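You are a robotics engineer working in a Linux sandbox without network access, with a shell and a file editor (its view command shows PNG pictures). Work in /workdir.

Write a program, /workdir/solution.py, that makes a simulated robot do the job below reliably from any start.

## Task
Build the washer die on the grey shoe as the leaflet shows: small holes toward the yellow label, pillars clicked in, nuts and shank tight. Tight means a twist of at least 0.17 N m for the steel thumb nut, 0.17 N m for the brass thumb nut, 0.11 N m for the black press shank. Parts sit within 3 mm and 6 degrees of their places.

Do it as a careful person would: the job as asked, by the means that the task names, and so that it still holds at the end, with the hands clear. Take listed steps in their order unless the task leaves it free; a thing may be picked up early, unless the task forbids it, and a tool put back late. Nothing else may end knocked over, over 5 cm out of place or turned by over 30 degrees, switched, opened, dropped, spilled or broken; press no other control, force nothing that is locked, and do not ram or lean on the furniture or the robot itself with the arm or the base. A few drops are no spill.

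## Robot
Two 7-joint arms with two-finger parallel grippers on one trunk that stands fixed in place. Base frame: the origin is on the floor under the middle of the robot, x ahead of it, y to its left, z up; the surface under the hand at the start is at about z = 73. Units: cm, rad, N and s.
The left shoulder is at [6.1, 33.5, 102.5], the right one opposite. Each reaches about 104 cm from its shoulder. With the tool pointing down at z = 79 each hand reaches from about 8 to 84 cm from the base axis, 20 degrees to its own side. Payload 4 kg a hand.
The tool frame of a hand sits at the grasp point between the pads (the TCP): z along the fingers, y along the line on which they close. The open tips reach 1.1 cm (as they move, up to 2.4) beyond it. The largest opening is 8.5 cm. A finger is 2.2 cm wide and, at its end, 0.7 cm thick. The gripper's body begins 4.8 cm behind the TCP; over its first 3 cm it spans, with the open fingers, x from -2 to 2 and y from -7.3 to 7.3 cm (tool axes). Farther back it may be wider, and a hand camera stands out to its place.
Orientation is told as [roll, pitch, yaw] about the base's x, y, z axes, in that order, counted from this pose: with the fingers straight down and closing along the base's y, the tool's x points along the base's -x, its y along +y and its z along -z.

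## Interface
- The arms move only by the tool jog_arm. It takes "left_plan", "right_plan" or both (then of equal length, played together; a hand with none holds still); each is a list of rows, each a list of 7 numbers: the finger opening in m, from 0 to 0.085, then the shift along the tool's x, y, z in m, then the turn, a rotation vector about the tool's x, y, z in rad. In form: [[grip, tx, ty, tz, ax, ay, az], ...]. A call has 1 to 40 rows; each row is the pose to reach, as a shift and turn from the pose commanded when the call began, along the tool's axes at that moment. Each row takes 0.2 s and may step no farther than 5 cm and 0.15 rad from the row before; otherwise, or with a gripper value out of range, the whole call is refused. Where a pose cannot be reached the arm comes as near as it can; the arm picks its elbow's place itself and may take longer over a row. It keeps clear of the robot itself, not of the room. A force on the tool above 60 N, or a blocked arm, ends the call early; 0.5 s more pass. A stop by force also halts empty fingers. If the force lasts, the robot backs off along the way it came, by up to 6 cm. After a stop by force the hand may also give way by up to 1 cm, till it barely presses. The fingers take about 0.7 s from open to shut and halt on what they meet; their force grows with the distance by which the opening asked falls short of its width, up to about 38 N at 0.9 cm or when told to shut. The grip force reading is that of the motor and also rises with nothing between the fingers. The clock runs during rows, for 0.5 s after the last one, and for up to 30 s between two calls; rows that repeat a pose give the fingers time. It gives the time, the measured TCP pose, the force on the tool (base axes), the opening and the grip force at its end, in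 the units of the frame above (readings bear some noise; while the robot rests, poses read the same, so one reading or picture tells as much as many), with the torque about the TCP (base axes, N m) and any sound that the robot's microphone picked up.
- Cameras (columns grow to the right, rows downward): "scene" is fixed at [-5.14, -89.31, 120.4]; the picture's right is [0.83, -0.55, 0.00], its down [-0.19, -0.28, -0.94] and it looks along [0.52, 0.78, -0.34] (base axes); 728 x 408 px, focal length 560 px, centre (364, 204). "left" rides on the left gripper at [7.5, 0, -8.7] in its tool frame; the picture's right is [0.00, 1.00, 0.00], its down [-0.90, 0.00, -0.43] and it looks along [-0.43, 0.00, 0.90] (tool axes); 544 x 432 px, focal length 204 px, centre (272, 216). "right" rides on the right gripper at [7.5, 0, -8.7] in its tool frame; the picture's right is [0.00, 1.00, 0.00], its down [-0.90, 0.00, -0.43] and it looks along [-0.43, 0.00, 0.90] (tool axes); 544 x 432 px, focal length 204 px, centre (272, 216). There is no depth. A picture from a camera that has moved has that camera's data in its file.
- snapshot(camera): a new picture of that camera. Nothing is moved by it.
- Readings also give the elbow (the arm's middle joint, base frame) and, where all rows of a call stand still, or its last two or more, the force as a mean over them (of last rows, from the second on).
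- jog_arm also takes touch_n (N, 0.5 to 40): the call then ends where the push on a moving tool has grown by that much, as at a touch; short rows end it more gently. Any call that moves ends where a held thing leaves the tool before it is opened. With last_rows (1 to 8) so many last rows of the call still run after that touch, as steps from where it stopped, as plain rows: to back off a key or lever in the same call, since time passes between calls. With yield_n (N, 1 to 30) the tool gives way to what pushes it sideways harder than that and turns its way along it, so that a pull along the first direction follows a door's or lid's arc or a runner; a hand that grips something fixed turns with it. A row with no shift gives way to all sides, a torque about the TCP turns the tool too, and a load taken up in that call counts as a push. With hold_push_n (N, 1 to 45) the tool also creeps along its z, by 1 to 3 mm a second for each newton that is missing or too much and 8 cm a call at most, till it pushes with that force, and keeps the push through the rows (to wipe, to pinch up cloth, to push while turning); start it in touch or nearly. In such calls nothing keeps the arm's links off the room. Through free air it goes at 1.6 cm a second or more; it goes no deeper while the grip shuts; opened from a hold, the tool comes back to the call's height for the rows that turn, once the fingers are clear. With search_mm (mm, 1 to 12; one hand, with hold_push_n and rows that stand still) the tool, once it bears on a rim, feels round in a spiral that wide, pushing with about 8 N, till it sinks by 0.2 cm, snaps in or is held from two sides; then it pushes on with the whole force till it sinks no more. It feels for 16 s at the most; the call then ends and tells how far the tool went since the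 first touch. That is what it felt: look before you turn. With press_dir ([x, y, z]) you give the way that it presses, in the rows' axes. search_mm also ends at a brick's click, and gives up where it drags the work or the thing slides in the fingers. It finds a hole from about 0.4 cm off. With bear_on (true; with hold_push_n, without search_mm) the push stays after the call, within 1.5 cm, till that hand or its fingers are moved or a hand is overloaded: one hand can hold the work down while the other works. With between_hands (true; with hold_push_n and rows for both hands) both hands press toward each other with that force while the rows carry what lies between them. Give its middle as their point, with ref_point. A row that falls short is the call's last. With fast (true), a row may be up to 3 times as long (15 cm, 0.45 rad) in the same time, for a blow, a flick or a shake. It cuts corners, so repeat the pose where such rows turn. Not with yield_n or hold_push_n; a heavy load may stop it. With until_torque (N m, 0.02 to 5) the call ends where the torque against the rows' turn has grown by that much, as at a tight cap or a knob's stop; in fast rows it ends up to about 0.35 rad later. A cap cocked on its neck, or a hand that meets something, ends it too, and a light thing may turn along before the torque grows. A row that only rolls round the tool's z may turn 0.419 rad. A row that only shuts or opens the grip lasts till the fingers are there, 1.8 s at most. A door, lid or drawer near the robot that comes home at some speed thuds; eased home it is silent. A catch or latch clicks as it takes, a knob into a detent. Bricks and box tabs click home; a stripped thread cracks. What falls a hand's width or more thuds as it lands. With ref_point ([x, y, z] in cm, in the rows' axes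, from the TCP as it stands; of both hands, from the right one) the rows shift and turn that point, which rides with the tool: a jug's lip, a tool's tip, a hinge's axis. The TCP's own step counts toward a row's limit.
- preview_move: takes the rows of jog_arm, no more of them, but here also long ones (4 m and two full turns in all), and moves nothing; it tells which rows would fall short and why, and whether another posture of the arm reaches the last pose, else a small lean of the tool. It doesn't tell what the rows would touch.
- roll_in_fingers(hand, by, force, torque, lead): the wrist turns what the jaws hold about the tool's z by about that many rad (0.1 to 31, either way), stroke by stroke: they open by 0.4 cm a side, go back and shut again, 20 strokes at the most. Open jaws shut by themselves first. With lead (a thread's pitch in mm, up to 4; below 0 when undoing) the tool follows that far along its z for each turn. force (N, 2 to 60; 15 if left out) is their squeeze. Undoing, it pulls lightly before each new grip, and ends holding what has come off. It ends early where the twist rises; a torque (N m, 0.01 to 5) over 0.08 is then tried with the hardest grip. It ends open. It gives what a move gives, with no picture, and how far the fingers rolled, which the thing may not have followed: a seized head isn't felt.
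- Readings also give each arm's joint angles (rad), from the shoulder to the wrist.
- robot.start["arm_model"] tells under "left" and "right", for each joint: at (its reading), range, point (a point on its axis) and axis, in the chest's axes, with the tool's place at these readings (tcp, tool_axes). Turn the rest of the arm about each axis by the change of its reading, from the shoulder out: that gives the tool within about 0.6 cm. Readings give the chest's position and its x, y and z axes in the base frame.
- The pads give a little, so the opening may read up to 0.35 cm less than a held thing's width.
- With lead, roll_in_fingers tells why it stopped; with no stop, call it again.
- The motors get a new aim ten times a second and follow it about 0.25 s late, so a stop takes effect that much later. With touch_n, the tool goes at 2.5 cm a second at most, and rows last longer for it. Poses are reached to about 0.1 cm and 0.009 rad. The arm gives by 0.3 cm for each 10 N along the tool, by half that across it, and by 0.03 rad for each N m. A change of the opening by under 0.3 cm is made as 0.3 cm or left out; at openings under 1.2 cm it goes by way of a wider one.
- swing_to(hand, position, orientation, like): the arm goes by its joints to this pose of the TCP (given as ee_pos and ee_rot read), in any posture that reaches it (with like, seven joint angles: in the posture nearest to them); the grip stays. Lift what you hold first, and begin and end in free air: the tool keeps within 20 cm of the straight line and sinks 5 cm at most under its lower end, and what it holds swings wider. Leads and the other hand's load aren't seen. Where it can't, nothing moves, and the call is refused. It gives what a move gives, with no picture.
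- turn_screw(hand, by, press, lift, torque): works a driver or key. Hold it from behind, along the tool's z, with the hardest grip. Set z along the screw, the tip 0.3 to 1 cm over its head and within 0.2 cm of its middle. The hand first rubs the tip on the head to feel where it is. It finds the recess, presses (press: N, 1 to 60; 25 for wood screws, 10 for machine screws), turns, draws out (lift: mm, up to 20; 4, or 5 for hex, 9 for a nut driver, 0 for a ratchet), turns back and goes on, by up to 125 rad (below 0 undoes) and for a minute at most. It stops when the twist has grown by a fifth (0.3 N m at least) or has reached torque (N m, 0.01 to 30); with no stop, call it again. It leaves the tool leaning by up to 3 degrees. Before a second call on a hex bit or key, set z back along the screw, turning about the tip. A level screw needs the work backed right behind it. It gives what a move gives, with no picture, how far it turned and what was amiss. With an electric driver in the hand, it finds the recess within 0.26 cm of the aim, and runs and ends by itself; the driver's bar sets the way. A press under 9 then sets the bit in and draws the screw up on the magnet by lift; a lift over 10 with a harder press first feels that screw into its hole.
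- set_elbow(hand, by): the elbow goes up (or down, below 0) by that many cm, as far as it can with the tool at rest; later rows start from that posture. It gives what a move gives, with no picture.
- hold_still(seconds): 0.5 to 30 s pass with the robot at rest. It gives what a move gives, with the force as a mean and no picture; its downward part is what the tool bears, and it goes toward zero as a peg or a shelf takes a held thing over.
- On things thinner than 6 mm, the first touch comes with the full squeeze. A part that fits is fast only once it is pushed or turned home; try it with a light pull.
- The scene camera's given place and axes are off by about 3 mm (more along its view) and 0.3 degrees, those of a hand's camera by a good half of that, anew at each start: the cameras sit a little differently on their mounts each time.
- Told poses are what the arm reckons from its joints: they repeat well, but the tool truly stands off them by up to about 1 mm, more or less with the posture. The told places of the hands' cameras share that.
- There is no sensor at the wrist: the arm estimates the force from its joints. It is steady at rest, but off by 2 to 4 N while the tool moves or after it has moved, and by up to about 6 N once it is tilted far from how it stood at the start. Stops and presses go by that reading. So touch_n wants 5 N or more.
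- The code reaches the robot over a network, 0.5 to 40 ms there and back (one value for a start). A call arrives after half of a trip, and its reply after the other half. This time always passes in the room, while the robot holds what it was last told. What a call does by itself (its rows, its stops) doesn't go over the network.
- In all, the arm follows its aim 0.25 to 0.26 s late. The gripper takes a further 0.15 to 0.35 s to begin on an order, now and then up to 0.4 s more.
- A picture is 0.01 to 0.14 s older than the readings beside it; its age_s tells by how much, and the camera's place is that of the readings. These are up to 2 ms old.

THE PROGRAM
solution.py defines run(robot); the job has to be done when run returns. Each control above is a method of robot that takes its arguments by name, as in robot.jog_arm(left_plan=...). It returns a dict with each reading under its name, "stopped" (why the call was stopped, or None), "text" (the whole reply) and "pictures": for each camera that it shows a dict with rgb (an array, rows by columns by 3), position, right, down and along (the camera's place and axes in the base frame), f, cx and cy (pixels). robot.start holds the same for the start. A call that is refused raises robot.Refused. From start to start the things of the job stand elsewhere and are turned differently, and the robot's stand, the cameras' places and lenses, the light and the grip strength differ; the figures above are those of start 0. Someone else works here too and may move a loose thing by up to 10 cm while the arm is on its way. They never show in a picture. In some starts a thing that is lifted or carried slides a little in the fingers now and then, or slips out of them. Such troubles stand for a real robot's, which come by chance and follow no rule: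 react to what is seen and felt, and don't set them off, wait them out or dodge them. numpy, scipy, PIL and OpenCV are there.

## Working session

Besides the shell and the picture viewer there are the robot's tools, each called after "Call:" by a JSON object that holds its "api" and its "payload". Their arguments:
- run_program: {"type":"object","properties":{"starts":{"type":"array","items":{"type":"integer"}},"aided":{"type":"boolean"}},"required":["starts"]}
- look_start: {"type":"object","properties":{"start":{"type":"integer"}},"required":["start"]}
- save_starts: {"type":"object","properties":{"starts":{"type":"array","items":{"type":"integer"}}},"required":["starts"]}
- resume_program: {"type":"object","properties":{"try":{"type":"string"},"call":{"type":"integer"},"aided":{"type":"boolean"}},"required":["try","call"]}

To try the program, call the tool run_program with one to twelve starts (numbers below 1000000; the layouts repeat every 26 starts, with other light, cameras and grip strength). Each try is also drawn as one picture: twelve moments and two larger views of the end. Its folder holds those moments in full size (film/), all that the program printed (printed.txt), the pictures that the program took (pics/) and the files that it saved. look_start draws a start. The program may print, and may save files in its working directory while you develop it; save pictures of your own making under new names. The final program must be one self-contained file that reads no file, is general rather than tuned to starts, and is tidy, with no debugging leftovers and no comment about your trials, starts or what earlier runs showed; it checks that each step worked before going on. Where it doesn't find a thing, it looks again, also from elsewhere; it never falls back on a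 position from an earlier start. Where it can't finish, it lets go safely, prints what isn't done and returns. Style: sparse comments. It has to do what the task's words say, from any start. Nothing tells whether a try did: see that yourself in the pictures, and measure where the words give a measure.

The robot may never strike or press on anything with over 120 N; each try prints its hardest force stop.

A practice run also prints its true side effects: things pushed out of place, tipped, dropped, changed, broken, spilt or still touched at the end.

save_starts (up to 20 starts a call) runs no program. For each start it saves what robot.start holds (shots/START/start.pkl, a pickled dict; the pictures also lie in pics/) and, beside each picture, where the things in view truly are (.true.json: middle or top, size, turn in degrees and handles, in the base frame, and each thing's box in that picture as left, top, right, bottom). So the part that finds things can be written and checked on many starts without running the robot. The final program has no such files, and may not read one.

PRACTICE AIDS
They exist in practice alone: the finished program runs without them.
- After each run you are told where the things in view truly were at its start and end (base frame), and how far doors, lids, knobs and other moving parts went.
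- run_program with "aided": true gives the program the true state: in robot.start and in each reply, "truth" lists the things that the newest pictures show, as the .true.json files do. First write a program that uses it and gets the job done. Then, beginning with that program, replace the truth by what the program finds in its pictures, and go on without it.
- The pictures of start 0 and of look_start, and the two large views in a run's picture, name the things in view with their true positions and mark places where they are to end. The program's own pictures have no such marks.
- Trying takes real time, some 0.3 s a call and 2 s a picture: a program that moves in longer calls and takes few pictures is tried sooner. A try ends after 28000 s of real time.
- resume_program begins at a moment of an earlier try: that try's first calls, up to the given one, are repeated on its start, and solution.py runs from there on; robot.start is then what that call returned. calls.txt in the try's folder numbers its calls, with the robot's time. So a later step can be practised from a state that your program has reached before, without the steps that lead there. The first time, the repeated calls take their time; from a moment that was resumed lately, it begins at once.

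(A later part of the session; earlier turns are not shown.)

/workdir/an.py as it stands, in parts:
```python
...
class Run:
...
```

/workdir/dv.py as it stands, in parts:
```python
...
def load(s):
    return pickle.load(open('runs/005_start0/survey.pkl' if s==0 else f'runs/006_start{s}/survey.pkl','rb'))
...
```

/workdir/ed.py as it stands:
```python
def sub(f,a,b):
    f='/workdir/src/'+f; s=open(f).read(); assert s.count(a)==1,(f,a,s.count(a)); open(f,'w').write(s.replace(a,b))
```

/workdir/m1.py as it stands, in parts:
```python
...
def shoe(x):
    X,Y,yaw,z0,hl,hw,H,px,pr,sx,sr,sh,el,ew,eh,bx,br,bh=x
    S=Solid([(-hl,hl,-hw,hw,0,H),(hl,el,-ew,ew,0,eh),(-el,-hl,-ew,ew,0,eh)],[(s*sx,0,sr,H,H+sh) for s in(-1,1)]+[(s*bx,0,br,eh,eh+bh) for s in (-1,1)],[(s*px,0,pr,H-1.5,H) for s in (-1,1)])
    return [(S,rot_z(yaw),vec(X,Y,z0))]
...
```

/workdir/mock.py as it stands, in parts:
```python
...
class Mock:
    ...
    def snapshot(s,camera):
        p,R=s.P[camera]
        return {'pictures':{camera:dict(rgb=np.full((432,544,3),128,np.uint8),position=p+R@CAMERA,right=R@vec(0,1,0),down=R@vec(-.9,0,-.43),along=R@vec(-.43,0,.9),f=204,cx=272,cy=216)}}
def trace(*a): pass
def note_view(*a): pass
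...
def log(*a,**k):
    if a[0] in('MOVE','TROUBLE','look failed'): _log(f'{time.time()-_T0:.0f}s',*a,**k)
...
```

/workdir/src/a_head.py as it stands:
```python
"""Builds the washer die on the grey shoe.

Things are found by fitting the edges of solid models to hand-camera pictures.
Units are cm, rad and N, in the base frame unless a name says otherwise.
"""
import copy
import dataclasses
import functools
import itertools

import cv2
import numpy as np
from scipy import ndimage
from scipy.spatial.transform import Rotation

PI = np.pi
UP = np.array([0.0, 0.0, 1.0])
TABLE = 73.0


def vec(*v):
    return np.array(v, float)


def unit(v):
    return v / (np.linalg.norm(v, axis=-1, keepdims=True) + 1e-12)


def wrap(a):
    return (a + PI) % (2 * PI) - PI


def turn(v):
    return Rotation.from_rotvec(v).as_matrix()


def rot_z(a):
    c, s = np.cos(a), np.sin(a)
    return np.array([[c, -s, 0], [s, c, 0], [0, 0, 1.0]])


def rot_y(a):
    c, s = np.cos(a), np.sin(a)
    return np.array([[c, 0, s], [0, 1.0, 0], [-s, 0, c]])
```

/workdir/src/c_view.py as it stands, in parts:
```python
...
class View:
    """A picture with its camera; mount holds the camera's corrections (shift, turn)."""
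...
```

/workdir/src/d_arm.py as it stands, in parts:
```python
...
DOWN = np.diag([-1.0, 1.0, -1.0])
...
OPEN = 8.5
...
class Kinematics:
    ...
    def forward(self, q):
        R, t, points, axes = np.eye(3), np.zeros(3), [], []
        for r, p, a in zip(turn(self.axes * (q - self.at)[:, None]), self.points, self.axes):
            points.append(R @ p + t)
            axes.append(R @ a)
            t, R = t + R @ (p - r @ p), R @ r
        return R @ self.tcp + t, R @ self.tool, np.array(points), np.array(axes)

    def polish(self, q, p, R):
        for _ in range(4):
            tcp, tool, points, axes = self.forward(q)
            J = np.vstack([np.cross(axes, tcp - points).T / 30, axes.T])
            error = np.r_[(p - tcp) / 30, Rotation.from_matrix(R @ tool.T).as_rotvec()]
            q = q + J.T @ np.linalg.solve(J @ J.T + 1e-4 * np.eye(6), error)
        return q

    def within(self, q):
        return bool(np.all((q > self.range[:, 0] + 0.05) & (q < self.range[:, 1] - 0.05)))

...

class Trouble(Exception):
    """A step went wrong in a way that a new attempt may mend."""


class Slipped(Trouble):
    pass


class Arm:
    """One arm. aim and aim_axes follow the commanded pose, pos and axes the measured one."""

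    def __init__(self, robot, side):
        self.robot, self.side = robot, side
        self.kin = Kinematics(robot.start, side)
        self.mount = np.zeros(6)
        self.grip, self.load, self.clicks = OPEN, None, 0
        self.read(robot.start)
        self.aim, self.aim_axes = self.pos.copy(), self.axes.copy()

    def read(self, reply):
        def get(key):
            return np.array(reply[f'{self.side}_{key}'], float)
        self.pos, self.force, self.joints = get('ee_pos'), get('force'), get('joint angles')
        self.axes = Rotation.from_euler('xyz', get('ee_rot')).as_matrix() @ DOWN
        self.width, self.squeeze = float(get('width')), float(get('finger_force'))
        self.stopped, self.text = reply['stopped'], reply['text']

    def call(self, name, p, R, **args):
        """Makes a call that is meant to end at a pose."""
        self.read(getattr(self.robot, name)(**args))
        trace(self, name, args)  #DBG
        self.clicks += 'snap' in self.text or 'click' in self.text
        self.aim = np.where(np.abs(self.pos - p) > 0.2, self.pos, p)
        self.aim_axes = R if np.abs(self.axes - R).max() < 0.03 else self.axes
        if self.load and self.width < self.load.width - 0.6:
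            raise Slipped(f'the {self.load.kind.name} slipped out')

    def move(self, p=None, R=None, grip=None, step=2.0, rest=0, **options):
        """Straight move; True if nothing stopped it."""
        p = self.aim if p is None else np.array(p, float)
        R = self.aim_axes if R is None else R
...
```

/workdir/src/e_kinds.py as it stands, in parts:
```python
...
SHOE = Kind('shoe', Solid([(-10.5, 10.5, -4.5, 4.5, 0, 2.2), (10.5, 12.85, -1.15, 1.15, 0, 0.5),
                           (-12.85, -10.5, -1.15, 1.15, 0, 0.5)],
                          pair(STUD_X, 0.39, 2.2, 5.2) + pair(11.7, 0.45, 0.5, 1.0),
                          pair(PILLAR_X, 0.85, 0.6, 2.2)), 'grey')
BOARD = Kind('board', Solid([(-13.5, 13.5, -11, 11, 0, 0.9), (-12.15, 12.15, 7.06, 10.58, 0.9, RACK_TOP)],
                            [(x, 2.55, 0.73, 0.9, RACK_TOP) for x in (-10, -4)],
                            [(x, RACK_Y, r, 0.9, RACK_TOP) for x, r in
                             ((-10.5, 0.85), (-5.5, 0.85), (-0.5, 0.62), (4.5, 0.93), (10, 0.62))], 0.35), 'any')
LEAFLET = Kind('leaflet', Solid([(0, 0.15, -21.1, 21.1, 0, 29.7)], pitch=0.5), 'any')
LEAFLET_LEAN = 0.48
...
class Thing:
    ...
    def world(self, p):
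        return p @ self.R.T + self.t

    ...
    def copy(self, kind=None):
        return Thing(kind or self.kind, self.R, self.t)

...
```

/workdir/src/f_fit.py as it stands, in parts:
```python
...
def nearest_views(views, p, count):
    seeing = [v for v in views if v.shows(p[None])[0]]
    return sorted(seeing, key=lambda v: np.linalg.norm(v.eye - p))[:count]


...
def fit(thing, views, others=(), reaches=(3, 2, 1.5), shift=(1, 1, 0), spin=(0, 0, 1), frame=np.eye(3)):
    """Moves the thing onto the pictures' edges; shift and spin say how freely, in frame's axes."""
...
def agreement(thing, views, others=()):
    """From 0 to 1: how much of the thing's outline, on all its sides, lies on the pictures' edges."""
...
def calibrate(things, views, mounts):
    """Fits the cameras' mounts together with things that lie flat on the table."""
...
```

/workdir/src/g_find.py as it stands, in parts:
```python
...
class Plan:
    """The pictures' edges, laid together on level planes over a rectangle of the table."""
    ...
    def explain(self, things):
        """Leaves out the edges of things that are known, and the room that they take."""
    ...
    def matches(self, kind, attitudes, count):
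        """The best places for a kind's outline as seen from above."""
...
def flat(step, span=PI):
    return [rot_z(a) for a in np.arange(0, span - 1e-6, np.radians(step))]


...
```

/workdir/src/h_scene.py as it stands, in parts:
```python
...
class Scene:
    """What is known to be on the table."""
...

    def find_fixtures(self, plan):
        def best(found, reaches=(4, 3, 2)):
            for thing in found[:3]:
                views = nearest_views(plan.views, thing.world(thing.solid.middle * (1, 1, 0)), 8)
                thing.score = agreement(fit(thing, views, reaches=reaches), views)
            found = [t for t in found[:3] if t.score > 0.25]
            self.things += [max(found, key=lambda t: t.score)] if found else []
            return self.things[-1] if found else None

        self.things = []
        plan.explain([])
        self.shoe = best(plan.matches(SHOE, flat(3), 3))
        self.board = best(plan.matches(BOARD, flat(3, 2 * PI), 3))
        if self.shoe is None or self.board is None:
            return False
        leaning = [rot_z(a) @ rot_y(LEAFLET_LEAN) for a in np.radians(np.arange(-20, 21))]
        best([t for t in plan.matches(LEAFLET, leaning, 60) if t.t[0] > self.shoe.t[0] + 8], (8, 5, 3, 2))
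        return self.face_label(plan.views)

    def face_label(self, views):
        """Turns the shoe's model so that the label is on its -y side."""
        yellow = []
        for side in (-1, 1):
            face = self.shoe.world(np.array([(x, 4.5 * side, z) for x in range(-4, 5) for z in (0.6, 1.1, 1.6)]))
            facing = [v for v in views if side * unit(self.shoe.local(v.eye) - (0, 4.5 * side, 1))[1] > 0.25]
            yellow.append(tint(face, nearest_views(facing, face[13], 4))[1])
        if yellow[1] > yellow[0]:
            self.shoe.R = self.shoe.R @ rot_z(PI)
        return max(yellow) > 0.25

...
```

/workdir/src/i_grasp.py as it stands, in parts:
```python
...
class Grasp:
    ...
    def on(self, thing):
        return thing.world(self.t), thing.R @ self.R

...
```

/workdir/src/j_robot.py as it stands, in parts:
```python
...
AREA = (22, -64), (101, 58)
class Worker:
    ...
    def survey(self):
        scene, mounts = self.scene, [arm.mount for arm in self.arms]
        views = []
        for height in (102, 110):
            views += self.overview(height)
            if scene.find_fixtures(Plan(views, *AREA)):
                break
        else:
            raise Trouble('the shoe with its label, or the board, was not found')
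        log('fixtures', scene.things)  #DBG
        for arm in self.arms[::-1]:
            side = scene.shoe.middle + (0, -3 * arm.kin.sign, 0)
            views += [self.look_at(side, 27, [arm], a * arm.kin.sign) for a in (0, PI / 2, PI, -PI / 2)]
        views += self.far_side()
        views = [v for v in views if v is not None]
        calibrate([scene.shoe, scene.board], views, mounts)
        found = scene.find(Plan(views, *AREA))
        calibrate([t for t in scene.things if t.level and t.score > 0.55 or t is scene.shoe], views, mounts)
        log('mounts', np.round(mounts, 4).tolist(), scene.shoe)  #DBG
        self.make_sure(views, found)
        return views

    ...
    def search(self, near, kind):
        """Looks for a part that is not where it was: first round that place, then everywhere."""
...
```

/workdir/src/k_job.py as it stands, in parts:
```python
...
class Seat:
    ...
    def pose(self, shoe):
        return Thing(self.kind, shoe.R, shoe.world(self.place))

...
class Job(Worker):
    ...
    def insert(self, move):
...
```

```bash
cd /workdir && cp -r src src_v1 && python3 - <<'EOF'
from ed import sub
sub('a_head.py',"import copy\n","import contextlib\nimport copy\n")
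sub('a_head.py',"import itertools\n","import itertools\nimport re\n")
s=open('src/d_arm.py').read()
i=s.index('class Trouble(Exception)')
s=s[:i]+'''class Trouble(Exception):
    """A step went wrong in a way that a new attempt may mend."""


class Lost(Trouble):
    """A part is not where it was thought to be."""

    def __init__(self, why, kind, near):
        super().__init__(f'the {kind.name} {why}')
        self.kind, self.near = kind, near


class Stuck(Exception):
    """The job cannot go on."""


class Arm:
    """One arm. aim and aim_axes follow the commanded pose, pos and axes the measured one."""

    GIVE = 0.085  # cm for each N

    def __init__(self, robot, side):
        self.robot, self.side = robot, side
        self.kin = Kinematics(robot.start, side)
        self.mount = np.zeros(6)
        self.grip, self.load, self.clicks = OPEN, None, 0
        self.read(robot.start)
        self.aim, self.aim_axes = self.pos.copy(), self.axes.copy()

    def read(self, reply):
        def get(key):
            return np.array(reply[f'{self.side}_{key}'], float)
        self.pos, self.joints, self.width = get('ee_pos'), get('joint angles'), float(get('width'))
        self.axes = Rotation.from_euler('xyz', get('ee_rot')).as_matrix() @ DOWN
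        self.stopped, self.text = reply['stopped'], reply['text']
        self.extra = get('force'), get('ft_torque'), float(get('finger_force')), reply['time']  #DBG

    def call(self, name, p, R, **args):
        """Makes a call that is meant to end at a pose."""
        before = self.pos
        try:
            self.read(getattr(self.robot, name)(**args))
        except self.robot.Refused as refusal:
            log('refused', refusal)  #DBG
            raise Trouble(f'the {self.side} arm cannot go there: {refusal}') from None
        trace(self, name, args)  #DBG
        self.clicks += 'snap' in self.text or 'click' in self.text
        self.aim, self.aim_axes = p, R
        if self.stopped:
            way = unit(p - before)
            self.aim = p + way * ((self.pos - p) @ way)
            self.catch_up(0.4)
        self.check_load(before)

    def check_load(self, before):
        if self.load and self.width < self.load.width - 0.6:
            kind, self.load = self.load.kind, None
            raise Lost('slipped out', kind, (before + self.pos) / 2)

    def catch_up(self, slack=0.2):
        """In free air the measured pose tells where the commanded one is."""
        self.aim = np.where(np.abs(self.pos - self.aim) > slack, self.pos, self.aim)
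        if np.abs(self.axes - self.aim_axes).max() > 0.03:
            self.aim_axes = self.axes

    def follow(self, poses, **options):
        """Runs one row for each pose; True if nothing stopped it."""
        rows = [[self.grip / 100, *((p - self.aim) @ self.aim_axes / 100).tolist(),
                 *Rotation.from_matrix(self.aim_axes.T @ R).as_rotvec().tolist()] for p, R in poses]
        self.call('jog_arm', *poses[-1], **{self.side + '_plan': rows}, **options)
        return not self.stopped

    def move(self, p=None, R=None, grip=None, step=2.0, rest=0, **options):
        p = self.aim if p is None else np.array(p, float)
        R = self.aim_axes if R is None else R
        self.grip = self.grip if grip is None else float(np.clip(grip, 0, OPEN))
        shift, spin = p - self.aim, Rotation.from_matrix(R @ self.aim_axes.T).as_rotvec()
        n = int(min(40 - rest, np.ceil(max(np.linalg.norm(shift) / step, np.linalg.norm(spin) / 0.1, 0.1))))
        shares = [k / n for k in range(1, n + 1)] + [1] * rest
        return self.follow([(self.aim + s * shift, turn(s * spin) @ self.aim_axes) for s in shares], **options)

    def lift(self, by, step=2.0):
        self.move(vec(*self.aim[:2], self.pos[2] + by), step=step)
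        self.catch_up()

    def lower(self, z, step=0.25, force=6):
        """Goes down to a height; False if it meets something, felt twice at the same place."""
        last = None
        for _ in range(5):
            if self.move(vec(*self.aim[:2], z), step=step, touch_n=force) or self.pos[2] < z + 0.08:
                return True
            if last is not None and self.pos[2] > last - 0.15:
                break
            last = self.pos[2]
        return False

    def ease(self):
        """Stops pushing on whatever holds the tool off its aim."""
        off = self.pos - self.aim
        if np.abs(off).max() > 0.13:
            self.move(self.pos - np.clip(off, -0.06, 0.06), step=0.3)

    def fingers(self, width):
        self.move(grip=width, rest=1)

    def swing(self, p, R, q, splits=2):
        """Goes by the joints; a long or refused way is taken in halves."""
        if not splits or np.abs(q - self.joints).max() < 2.6:
            try:
                rpy = Rotation.from_matrix(R @ DOWN).as_euler('xyz')
                self.call('swing_to', p, R, hand=self.side, position=p.tolist(), orientation=rpy.tolist(),
                          like=q.tolist())
            except Trouble as trouble:
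                if not splits or isinstance(trouble, Lost):
                    raise
            else:
                self.catch_up(0.3)
                if np.linalg.norm(self.pos - p) > 1.0:
                    raise Trouble(f'the {self.side} arm was stopped on its way')
                return
        half = (self.joints + q) / 2
        self.swing(*self.kin.forward(half)[:2], half, splits - 1)
        self.swing(p, R, q, splits - 1)

    def legs(self, p0, q0, p1, R1, q1, depth=3):
        """Splits a swing into as many legs as keep the tool near the straight line."""
        tcp, tool = self.kin.forward((q0 + q1) / 2)[:2]
        middle = (p0 + p1) / 2
        off = tcp - middle
        if depth == 0 or (-0.8 < off[2] < 3 and np.linalg.norm(off) < 6):
            return [(p1, R1, q1)]
        q = self.kin.polish((q0 + q1) / 2, middle, tool)
        if np.linalg.norm(self.kin.forward(q)[0] - middle) > 0.3 or not self.kin.within(q):
            return [(p1, R1, q1)]
        return self.legs(p0, q0, middle, tool, q, depth - 1) + self.legs(middle, q, p1, R1, q1, depth - 1)

    def press(self, force, more=0.0):
        """Presses down with a force, and then by so many N more; ends just off the work."""
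        self.move(rest=7, hold_push_n=force, press_dir=(-UP @ self.aim_axes).tolist())
        self.aim = vec(*self.aim[:2], self.pos[2] - self.GIVE * force)
        if more:
            self.move(self.aim - UP * self.GIVE * more, step=0.15, rest=3)
        self.lift(1.0, 1.0)

    def roll(self, by, **options):
        """Turns what is between the fingers; gives how far they rolled."""
        self.call('roll_in_fingers', self.aim, self.aim_axes, hand=self.side, by=by, **options)
        self.grip, self.aim, self.aim_axes = self.width, self.pos, self.axes
        told = re.search(r'fingers rolled: (-?[\\d.]+)', self.text)
        return abs(float(told.group(1))) if told else 0.0

    def look(self):
        reply = self.robot.snapshot(camera=self.side)
        picture = reply['pictures'][self.side]
        rows, columns = np.indices(np.shape(picture['rgb'])[:2])
        fingers = (rows > 240) & (np.abs(columns - picture['cx']) > 8 * self.width - 1)
        view = View(picture, self.mount, fingers | (rows > 345))
        note_view(self, view, reply)  #DBG
        return view


'''
open('src/d_arm.py','w').write(s)
EOF
python3 - <<'EOF'
import sys; sys.path.insert(0,'/workdir')
import pickle,glob
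r=pickle.load(open(glob.glob('/workdir/shots/0/start.pkl')[0],'rb')) if glob.glob('/workdir/shots/0/start.pkl') else None
print(r and list(r.keys()))
EOF
cat mock.py t4.py; ls; ls runs/009_start1 runs/009_start1/pics | head -60
```

```text
['stopped', 'text', 'time', 'left_ee_pos', 'left_ee_rot', 'left_force', 'left_ft_torque', 'left_width', 'left_finger_force', 'left_joint angles', 'left_elbow', 'right_ee_pos', 'right_ee_rot', 'right_force', 'right_ft_torque', 'right_width', 'right_finger_force', 'right_joint angles', 'right_elbow', 'chest position', 'chest axes', 'pictures', 'arm_model']
import sys,glob,pickle,time
for f in sorted(glob.glob('/workdir/src/[a-y]*.py'))+['/workdir/src/z_dbg.py']: exec(compile(open(f).read(),f,'exec'))
K={k.name:k for k in PLATES+ROUNDS+(SHOE,BOARD,LEAFLET)}
class Mock:
    class Refused(Exception): pass
    def __init__(s,start):
        s.start=start; s.st=dict(start); s.st['text']=''; s.kin={x:Kinematics(start,x) for x in ('left','right')}
        s.P={x:(np.array(start[x+'_ee_pos'],float),Rotation.from_euler('xyz',start[x+'_ee_rot']).as_matrix()@DOWN) for x in s.kin}
        s.hold=0; s.n=0
    def put(s,x,p,R,q=None):
        s.n+=1
        s.P[x]=p,R; s.st[x+'_ee_pos']=p; s.st[x+'_ee_rot']=Rotation.from_matrix(R@DOWN).as_euler('xyz')
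        q0=np.array(s.st[x+'_joint angles']) if q is None else np.array(q)
        q=s.kin[x].polish(s.kin[x].polish(q0,p,R),p,R)
        if not s.kin[x].within(q) or not s.kin[x].reaches(p,R): print('   !! joint/ reach',x,p,q)
        s.st[x+'_joint angles']=q; return dict(s.st)
    def swing_to(s,hand,position,orientation,like): return s.put(hand,np.array(position),Rotation.from_euler('xyz',orientation).as_matrix()@DOWN,like)
    def jog_arm(s,left_plan=None,right_plan=None,**o):
        x='left' if left_plan else 'right'; rows=np.array(left_plan or right_plan); p,R=s.P[x]
        d=np.diff(np.vstack([np.zeros(7),rows]),axis=0)
        assert len(rows)<=40 and np.linalg.norm(d[:,1:4],axis=1).max()<=.05 and np.linalg.norm(d[:,4:],axis=1).max()<=.15
        r=rows[-1]; s.st[x+'_width']=max(r[0]*100,s.hold if r[0]==0 else 0)
        return s.put(x,p+R@r[1:4]*100,R@turn(r[4:]))
    def roll_in_fingers(s,hand,**o): r=dict(s.st); r['text']='twist'; return r
    def snapshot(s,camera):
        p,R=s.P[camera]
        return {'pictures':{camera:dict(rgb=np.full((432,544,3),128,np.uint8),position=p+R@CAMERA,right=R@vec(0,1,0),down=R@vec(-.9,0,-.43),along=R@vec(-.43,0,.9),f=204,cx=272,cy=216)}}
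def trace(*a): pass
def note_view(*a): pass
def checkpoint(*a): pass
_log=log
def log(*a,**k):
    if a[0] in('MOVE','TROUBLE','look failed'): _log(f'{time.time()-_T0:.0f}s',*a,**k)
def mk(s):
    R=Mock(pickle.load(open(f'shots/{s}/start.pkl','rb'))); job=Job(R)
    L,M0,_=pickle.load(open(f'v/scene{s}.pkl','rb')); S=job.scene
    S.things=[Thing(K[n],r,t) for n,r,t in L]; S.shoe,S.board=S.things[:2]
    def loc(m): R.hold=m.grasp.width; return True
    job.locate=loc; job.search=lambda *a: None
    return R,job
if __name__=='__main__':
  for s in map(int,sys.argv[1:]):
    R,job=mk(s); print('START',s,job.scene.shoe,[k.name for k in job.scene.missing()])
    for a in job.arms: job.park(a)
    for seats in leaflet_steps():
        if not job.build(seats): print('   NOT DONE',seats[0].kind.name); job.active.load=None
    print('calls',R.n)
from t1 import *
for s in map(int,sys.argv[1:]):
    V,M=views(s); T=truth(s); t0=time.time(); P=Plan(V,(22,-64),(101,58)); print('START',s)
    S=Scene(); ok=S.find_fixtures(P); calibrate(S.things[:2],V,M); S.find(P)
    print(ok,'missing',[k.name for k in S.missing()],f'[{time.time()-t0:.1f}s]')
    ims=[]
    for x in S.things:
        m=[t for t in T if NM[t['name']] is x.kind and np.linalg.norm(x.middle[:2]-t['centre'][:2])<.6]
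        if m:
            t=m[0]; T.remove(t); e=x.middle-t['centre']; dy=0 if x.kind.round else (np.degrees(x.yaw)-t['yaw']+180)%360-180
            if abs(e).max()>.2 or x.score<.42 or abs(np.degrees(x.tilt)-t['tilt'])>4 or (abs(dy)>1 and x.kind is not TOP): print('   ',x,'err',e.round(2),'tilt',t['tilt'],'dyaw %.1f'%dy)
        elif x.kind.round and x.kind is not PILLAR: ims.append(draw(nearest_views(V,x.middle,2)[-1],[x],25,3,f'{s} {x.kind.name[:9]} {x.score:.2f}'))
    print('   unmatched truth',[(t['name'],t['centre'],t['tilt']) for t in T])
    pickle.dump(([(x.kind.name,x.R,x.t) for x in S.things],M,ims),open(f'v/scene{s}.pkl','wb'))
a1.py
a2.py
a3.py
a4.py
a5.py
a6.py
a7.py
an.py
build.py
dv.py
ed.py
exp1.py
exp2.py
geo.py
kin0.py
lib0.py
m1.py
m2.py
m3.py
m4.py
meas.py
mock.py
mont.py
mount0.pkl
pics
runs
shots
solution.py
src
src_v1
start0
t1.py
t2.py
t3.py
t4.py
t5.py
t6.py
t7.py
t8.py
v
runs/009_start1:
calls.txt
film
film.png
log.txt
notes.pkl
pics
printed.txt
solution.py

runs/009_start1/pics:
000_left.json
000_left.png
000_right.json
000_right.png
000_scene.json
000_scene.png
007_left.json
007_left.png
009_left.json
009_left.png
011_left.json
011_left.png
014_left.json
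014_left.png
016_left.json
016_left.png
019_left.json
019_left.png
021_left.json
021_left.png
023_left.json
023_left.png
026_left.json
026_left.png
028_left.json
028_left.png
031_left.json
031_left.png
033_left.json
033_left.png
038_right.json
038_right.png
040_right.json
040_right.png
043_right.json
043_right.png
045_right.json
045_right.png
048_right.json
048_right.png
050_right.json
050_right.png
052_right.json
052_right.png
055_right.json
055_right.png
057_right.json
057_right.png
062_right.json
```

```bash
cd /workdir && tail -5 src/d_arm.py && python3 - <<'EOF'
from ed import sub
sub('d_arm.py','''        self.aim, self.aim_axes = p, R
        if self.stopped:
            way = unit(p - before)
            self.aim = p + way * ((self.pos - p) @ way)
            self.catch_up(0.4)
        self.check_load(before)

    def check_load(self, before):
        if self.load''','''        way = unit(p - self.aim)
        self.aim, self.aim_axes = p, R
        if self.stopped:
            self.aim = p + way * ((self.pos - p) @ way)
            self.catch_up(0.4)
        if self.load''')
s=open('src/h_scene.py').read()
i=s.index('    def find_fixtures'); j=s.index('    def face_label')
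s=s[:i]+'''    def find_fixtures(self, plan, mounts):
        """Finds the shoe, the board and the leaflet, and with them the cameras' mounts."""
        def best(found, reaches=(6, 4, 3, 2)):
            for thing in found[:3]:
                views = nearest_views(plan.views, thing.world(thing.solid.middle * (1, 1, 0)), 8)
                fit(thing, views, reaches=reaches)
                singly = sorted(agreement(fit(thing.copy(), [v], reaches=(6, 4, 3, 2)), [v]) for v in views)
                thing.score = sum(singly[-3:]) / 3
            return max((t for t in found[:3] if t.score > 0.28), key=lambda t: t.score, default=None)

        plan.explain([])
        self.shoe = best(plan.matches(SHOE, flat(3), 3))
        self.board = best(plan.matches(BOARD, flat(3, 2 * PI), 3))
        if self.shoe is None or self.board is None:
            return False
        self.things = [self.shoe, self.board]
        calibrate(self.things, plan.views, mounts)
        plan.explain([])
        leaning = [rot_z(a) @ rot_y(LEAFLET_LEAN) for a in np.radians(np.arange(-20, 21))]
        leaflet = best([t for t in plan.matches(LEAFLET, leaning, 60) if t.t[0] > self.shoe.t[0] + 8], (8, 5, 3, 2))
        self.things += [leaflet] if leaflet else []
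        return self.face_label(plan.views)

'''+s[j:]
open('src/h_scene.py','w').write(s)
sub('j_robot.py','scene.find_fixtures(Plan(views, *AREA))','scene.find_fixtures(Plan(views, *AREA), mounts)')
sub('j_robot.py',"raise Trouble('the shoe with","raise Stuck('the shoe with")
EOF
cat > a8.py <<'EOF'
from an import *
for name in sys.argv[1:]:
    r=Run(name); M={'left':np.zeros(6),'right':np.zeros(6)}
    V=[r.view(n,M[r.vn[n][2]]) for n in r.order[:24]]
    S=Scene(); t0=time.time(); ok=S.find_fixtures(Plan(V,*AREA),list(M.values()))
    print(name,ok,S.things,np.round(list(M.values()),3).tolist(),round(time.time()-t0,1))
EOF
python3 a8.py 009_start1 009_start0 009_start8 009_start9; cat t1.py | head -30
```

```text
        view = View(picture, self.mount, fingers | (rows > 345))
        note_view(self, view, reply)  #DBG
        return view


009_start1 True [<shoe [57.24  9.01 75.6 ] tilt 0 yaw -90.0 s 0.64>, <board [ 61.23 -20.51  74.35] tilt 0 yaw -90.0 s 0.77>, <leaflet [84.94 23.34 86.21] tilt 28 yaw -1.1 s 0.94>] [[-0.472, -0.003, 0.086, 0.002, -0.003, 0.002], [0.015, -0.282, -0.144, 0.003, 0.002, 0.003]] 8.6
009_start0 True [<shoe [57.19 -0.99 75.6 ] tilt 0 yaw -90.0 s 0.64>, <board [ 61.19 -30.48  74.35] tilt 0 yaw -90.0 s 0.69>, <leaflet [83.7   4.12 86.21] tilt 28 yaw 0.5 s 0.97>] [[-0.092, 0.139, 0.172, -0.002, -0.0, 0.002], [0.011, -0.012, -0.304, -0.0, -0.001, -0.001]] 8.1
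009_start8 True [<shoe [62.25 -0.95 75.6 ] tilt 0 yaw -90.0 s 0.66>, <board [ 66.29 -30.49  74.35] tilt 0 yaw -90.0 s 0.81>, <leaflet [ 79.61 -32.45  86.21] tilt 28 yaw 0.1 s 0.67>] [[0.016, 0.043, 0.375, 0.002, -0.0, 0.0], [0.019, 0.166, -0.309, 0.0, -0.003, -0.004]] 8.9
009_start9 True [<shoe [57.31  4.01 75.6 ] tilt 0 yaw -89.9 s 0.71>, <board [ 61.36 -25.52  74.35] tilt 0 yaw -90.0 s 0.74>, <leaflet [84.47  9.6  86.21] tilt 28 yaw 3.7 s 0.92>] [[-0.09, 0.042, 0.027, -0.001, -0.0, -0.0], [0.004, 0.17, 0.15, 0.002, 0.002, 0.0]] 9.9
import sys,glob
for f in sorted(glob.glob('/workdir/src/[a-h]*.py'))+['/workdir/src/z_dbg.py']: exec(open(f).read())
from dv import load,truth
from mont import mont
def blind():
    b=np.zeros((432,544),bool); b[240:,:205]=1; b[240:,340:]=1; b[345:]=1; return b
NM={'steel die plate':DIE,'small die ring':SMALL_RING,'large die ring':LARGE_RING,'blue stripper plate':STRIPPER,'long punch plate':HOLDER,'green spacer plate':SPACER,'red top plate':TOP,'small round punch':SMALL_PUNCH,'large round punch':LARGE_PUNCH,'yellow die spring':SPRING,'brass guide bush':BUSH,'steel thumb nut':STEEL_NUT,'brass thumb nut':BRASS_NUT,'guide pillar':PILLAR}
def draw(v,objs,half=40,k=4,lab=''):
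    uv0=v.project(objs[0].middle); M=np.array([[k,0,-k*(uv0[0]-half)],[0,k,-k*(uv0[1]-half)]])
    im=cv2.warpAffine(v.rgb[...,::-1].copy(),M,(int(2*half*k),int(2*half*k)),flags=cv2.INTER_CUBIC)
    for o in objs:
        for q in v.project(seen_edges(o,v)[0])@M[:,:2].T+M[:,2]: cv2.circle(im,(int(round(q[0])),int(round(q[1]))),1,(255,0,255),-1)
    cv2.putText(im,lab,(2,12),0,.4,(0,255,0)); return im
def views(s):
    M={'left':np.zeros(6),'right':np.zeros(6)}
    return [View(d['pic'],M[d['side']],blind()) for d in load(s)],list(M.values())
def name(x,T):
    m=[t['name'].split()[0][:3]+t['name'].split()[-1][:3] for t in T if np.linalg.norm(x.middle[:2]-t['centre'][:2])<.6]
    return m[0] if m else '%d,%d'%tuple(x.middle[:2])
```

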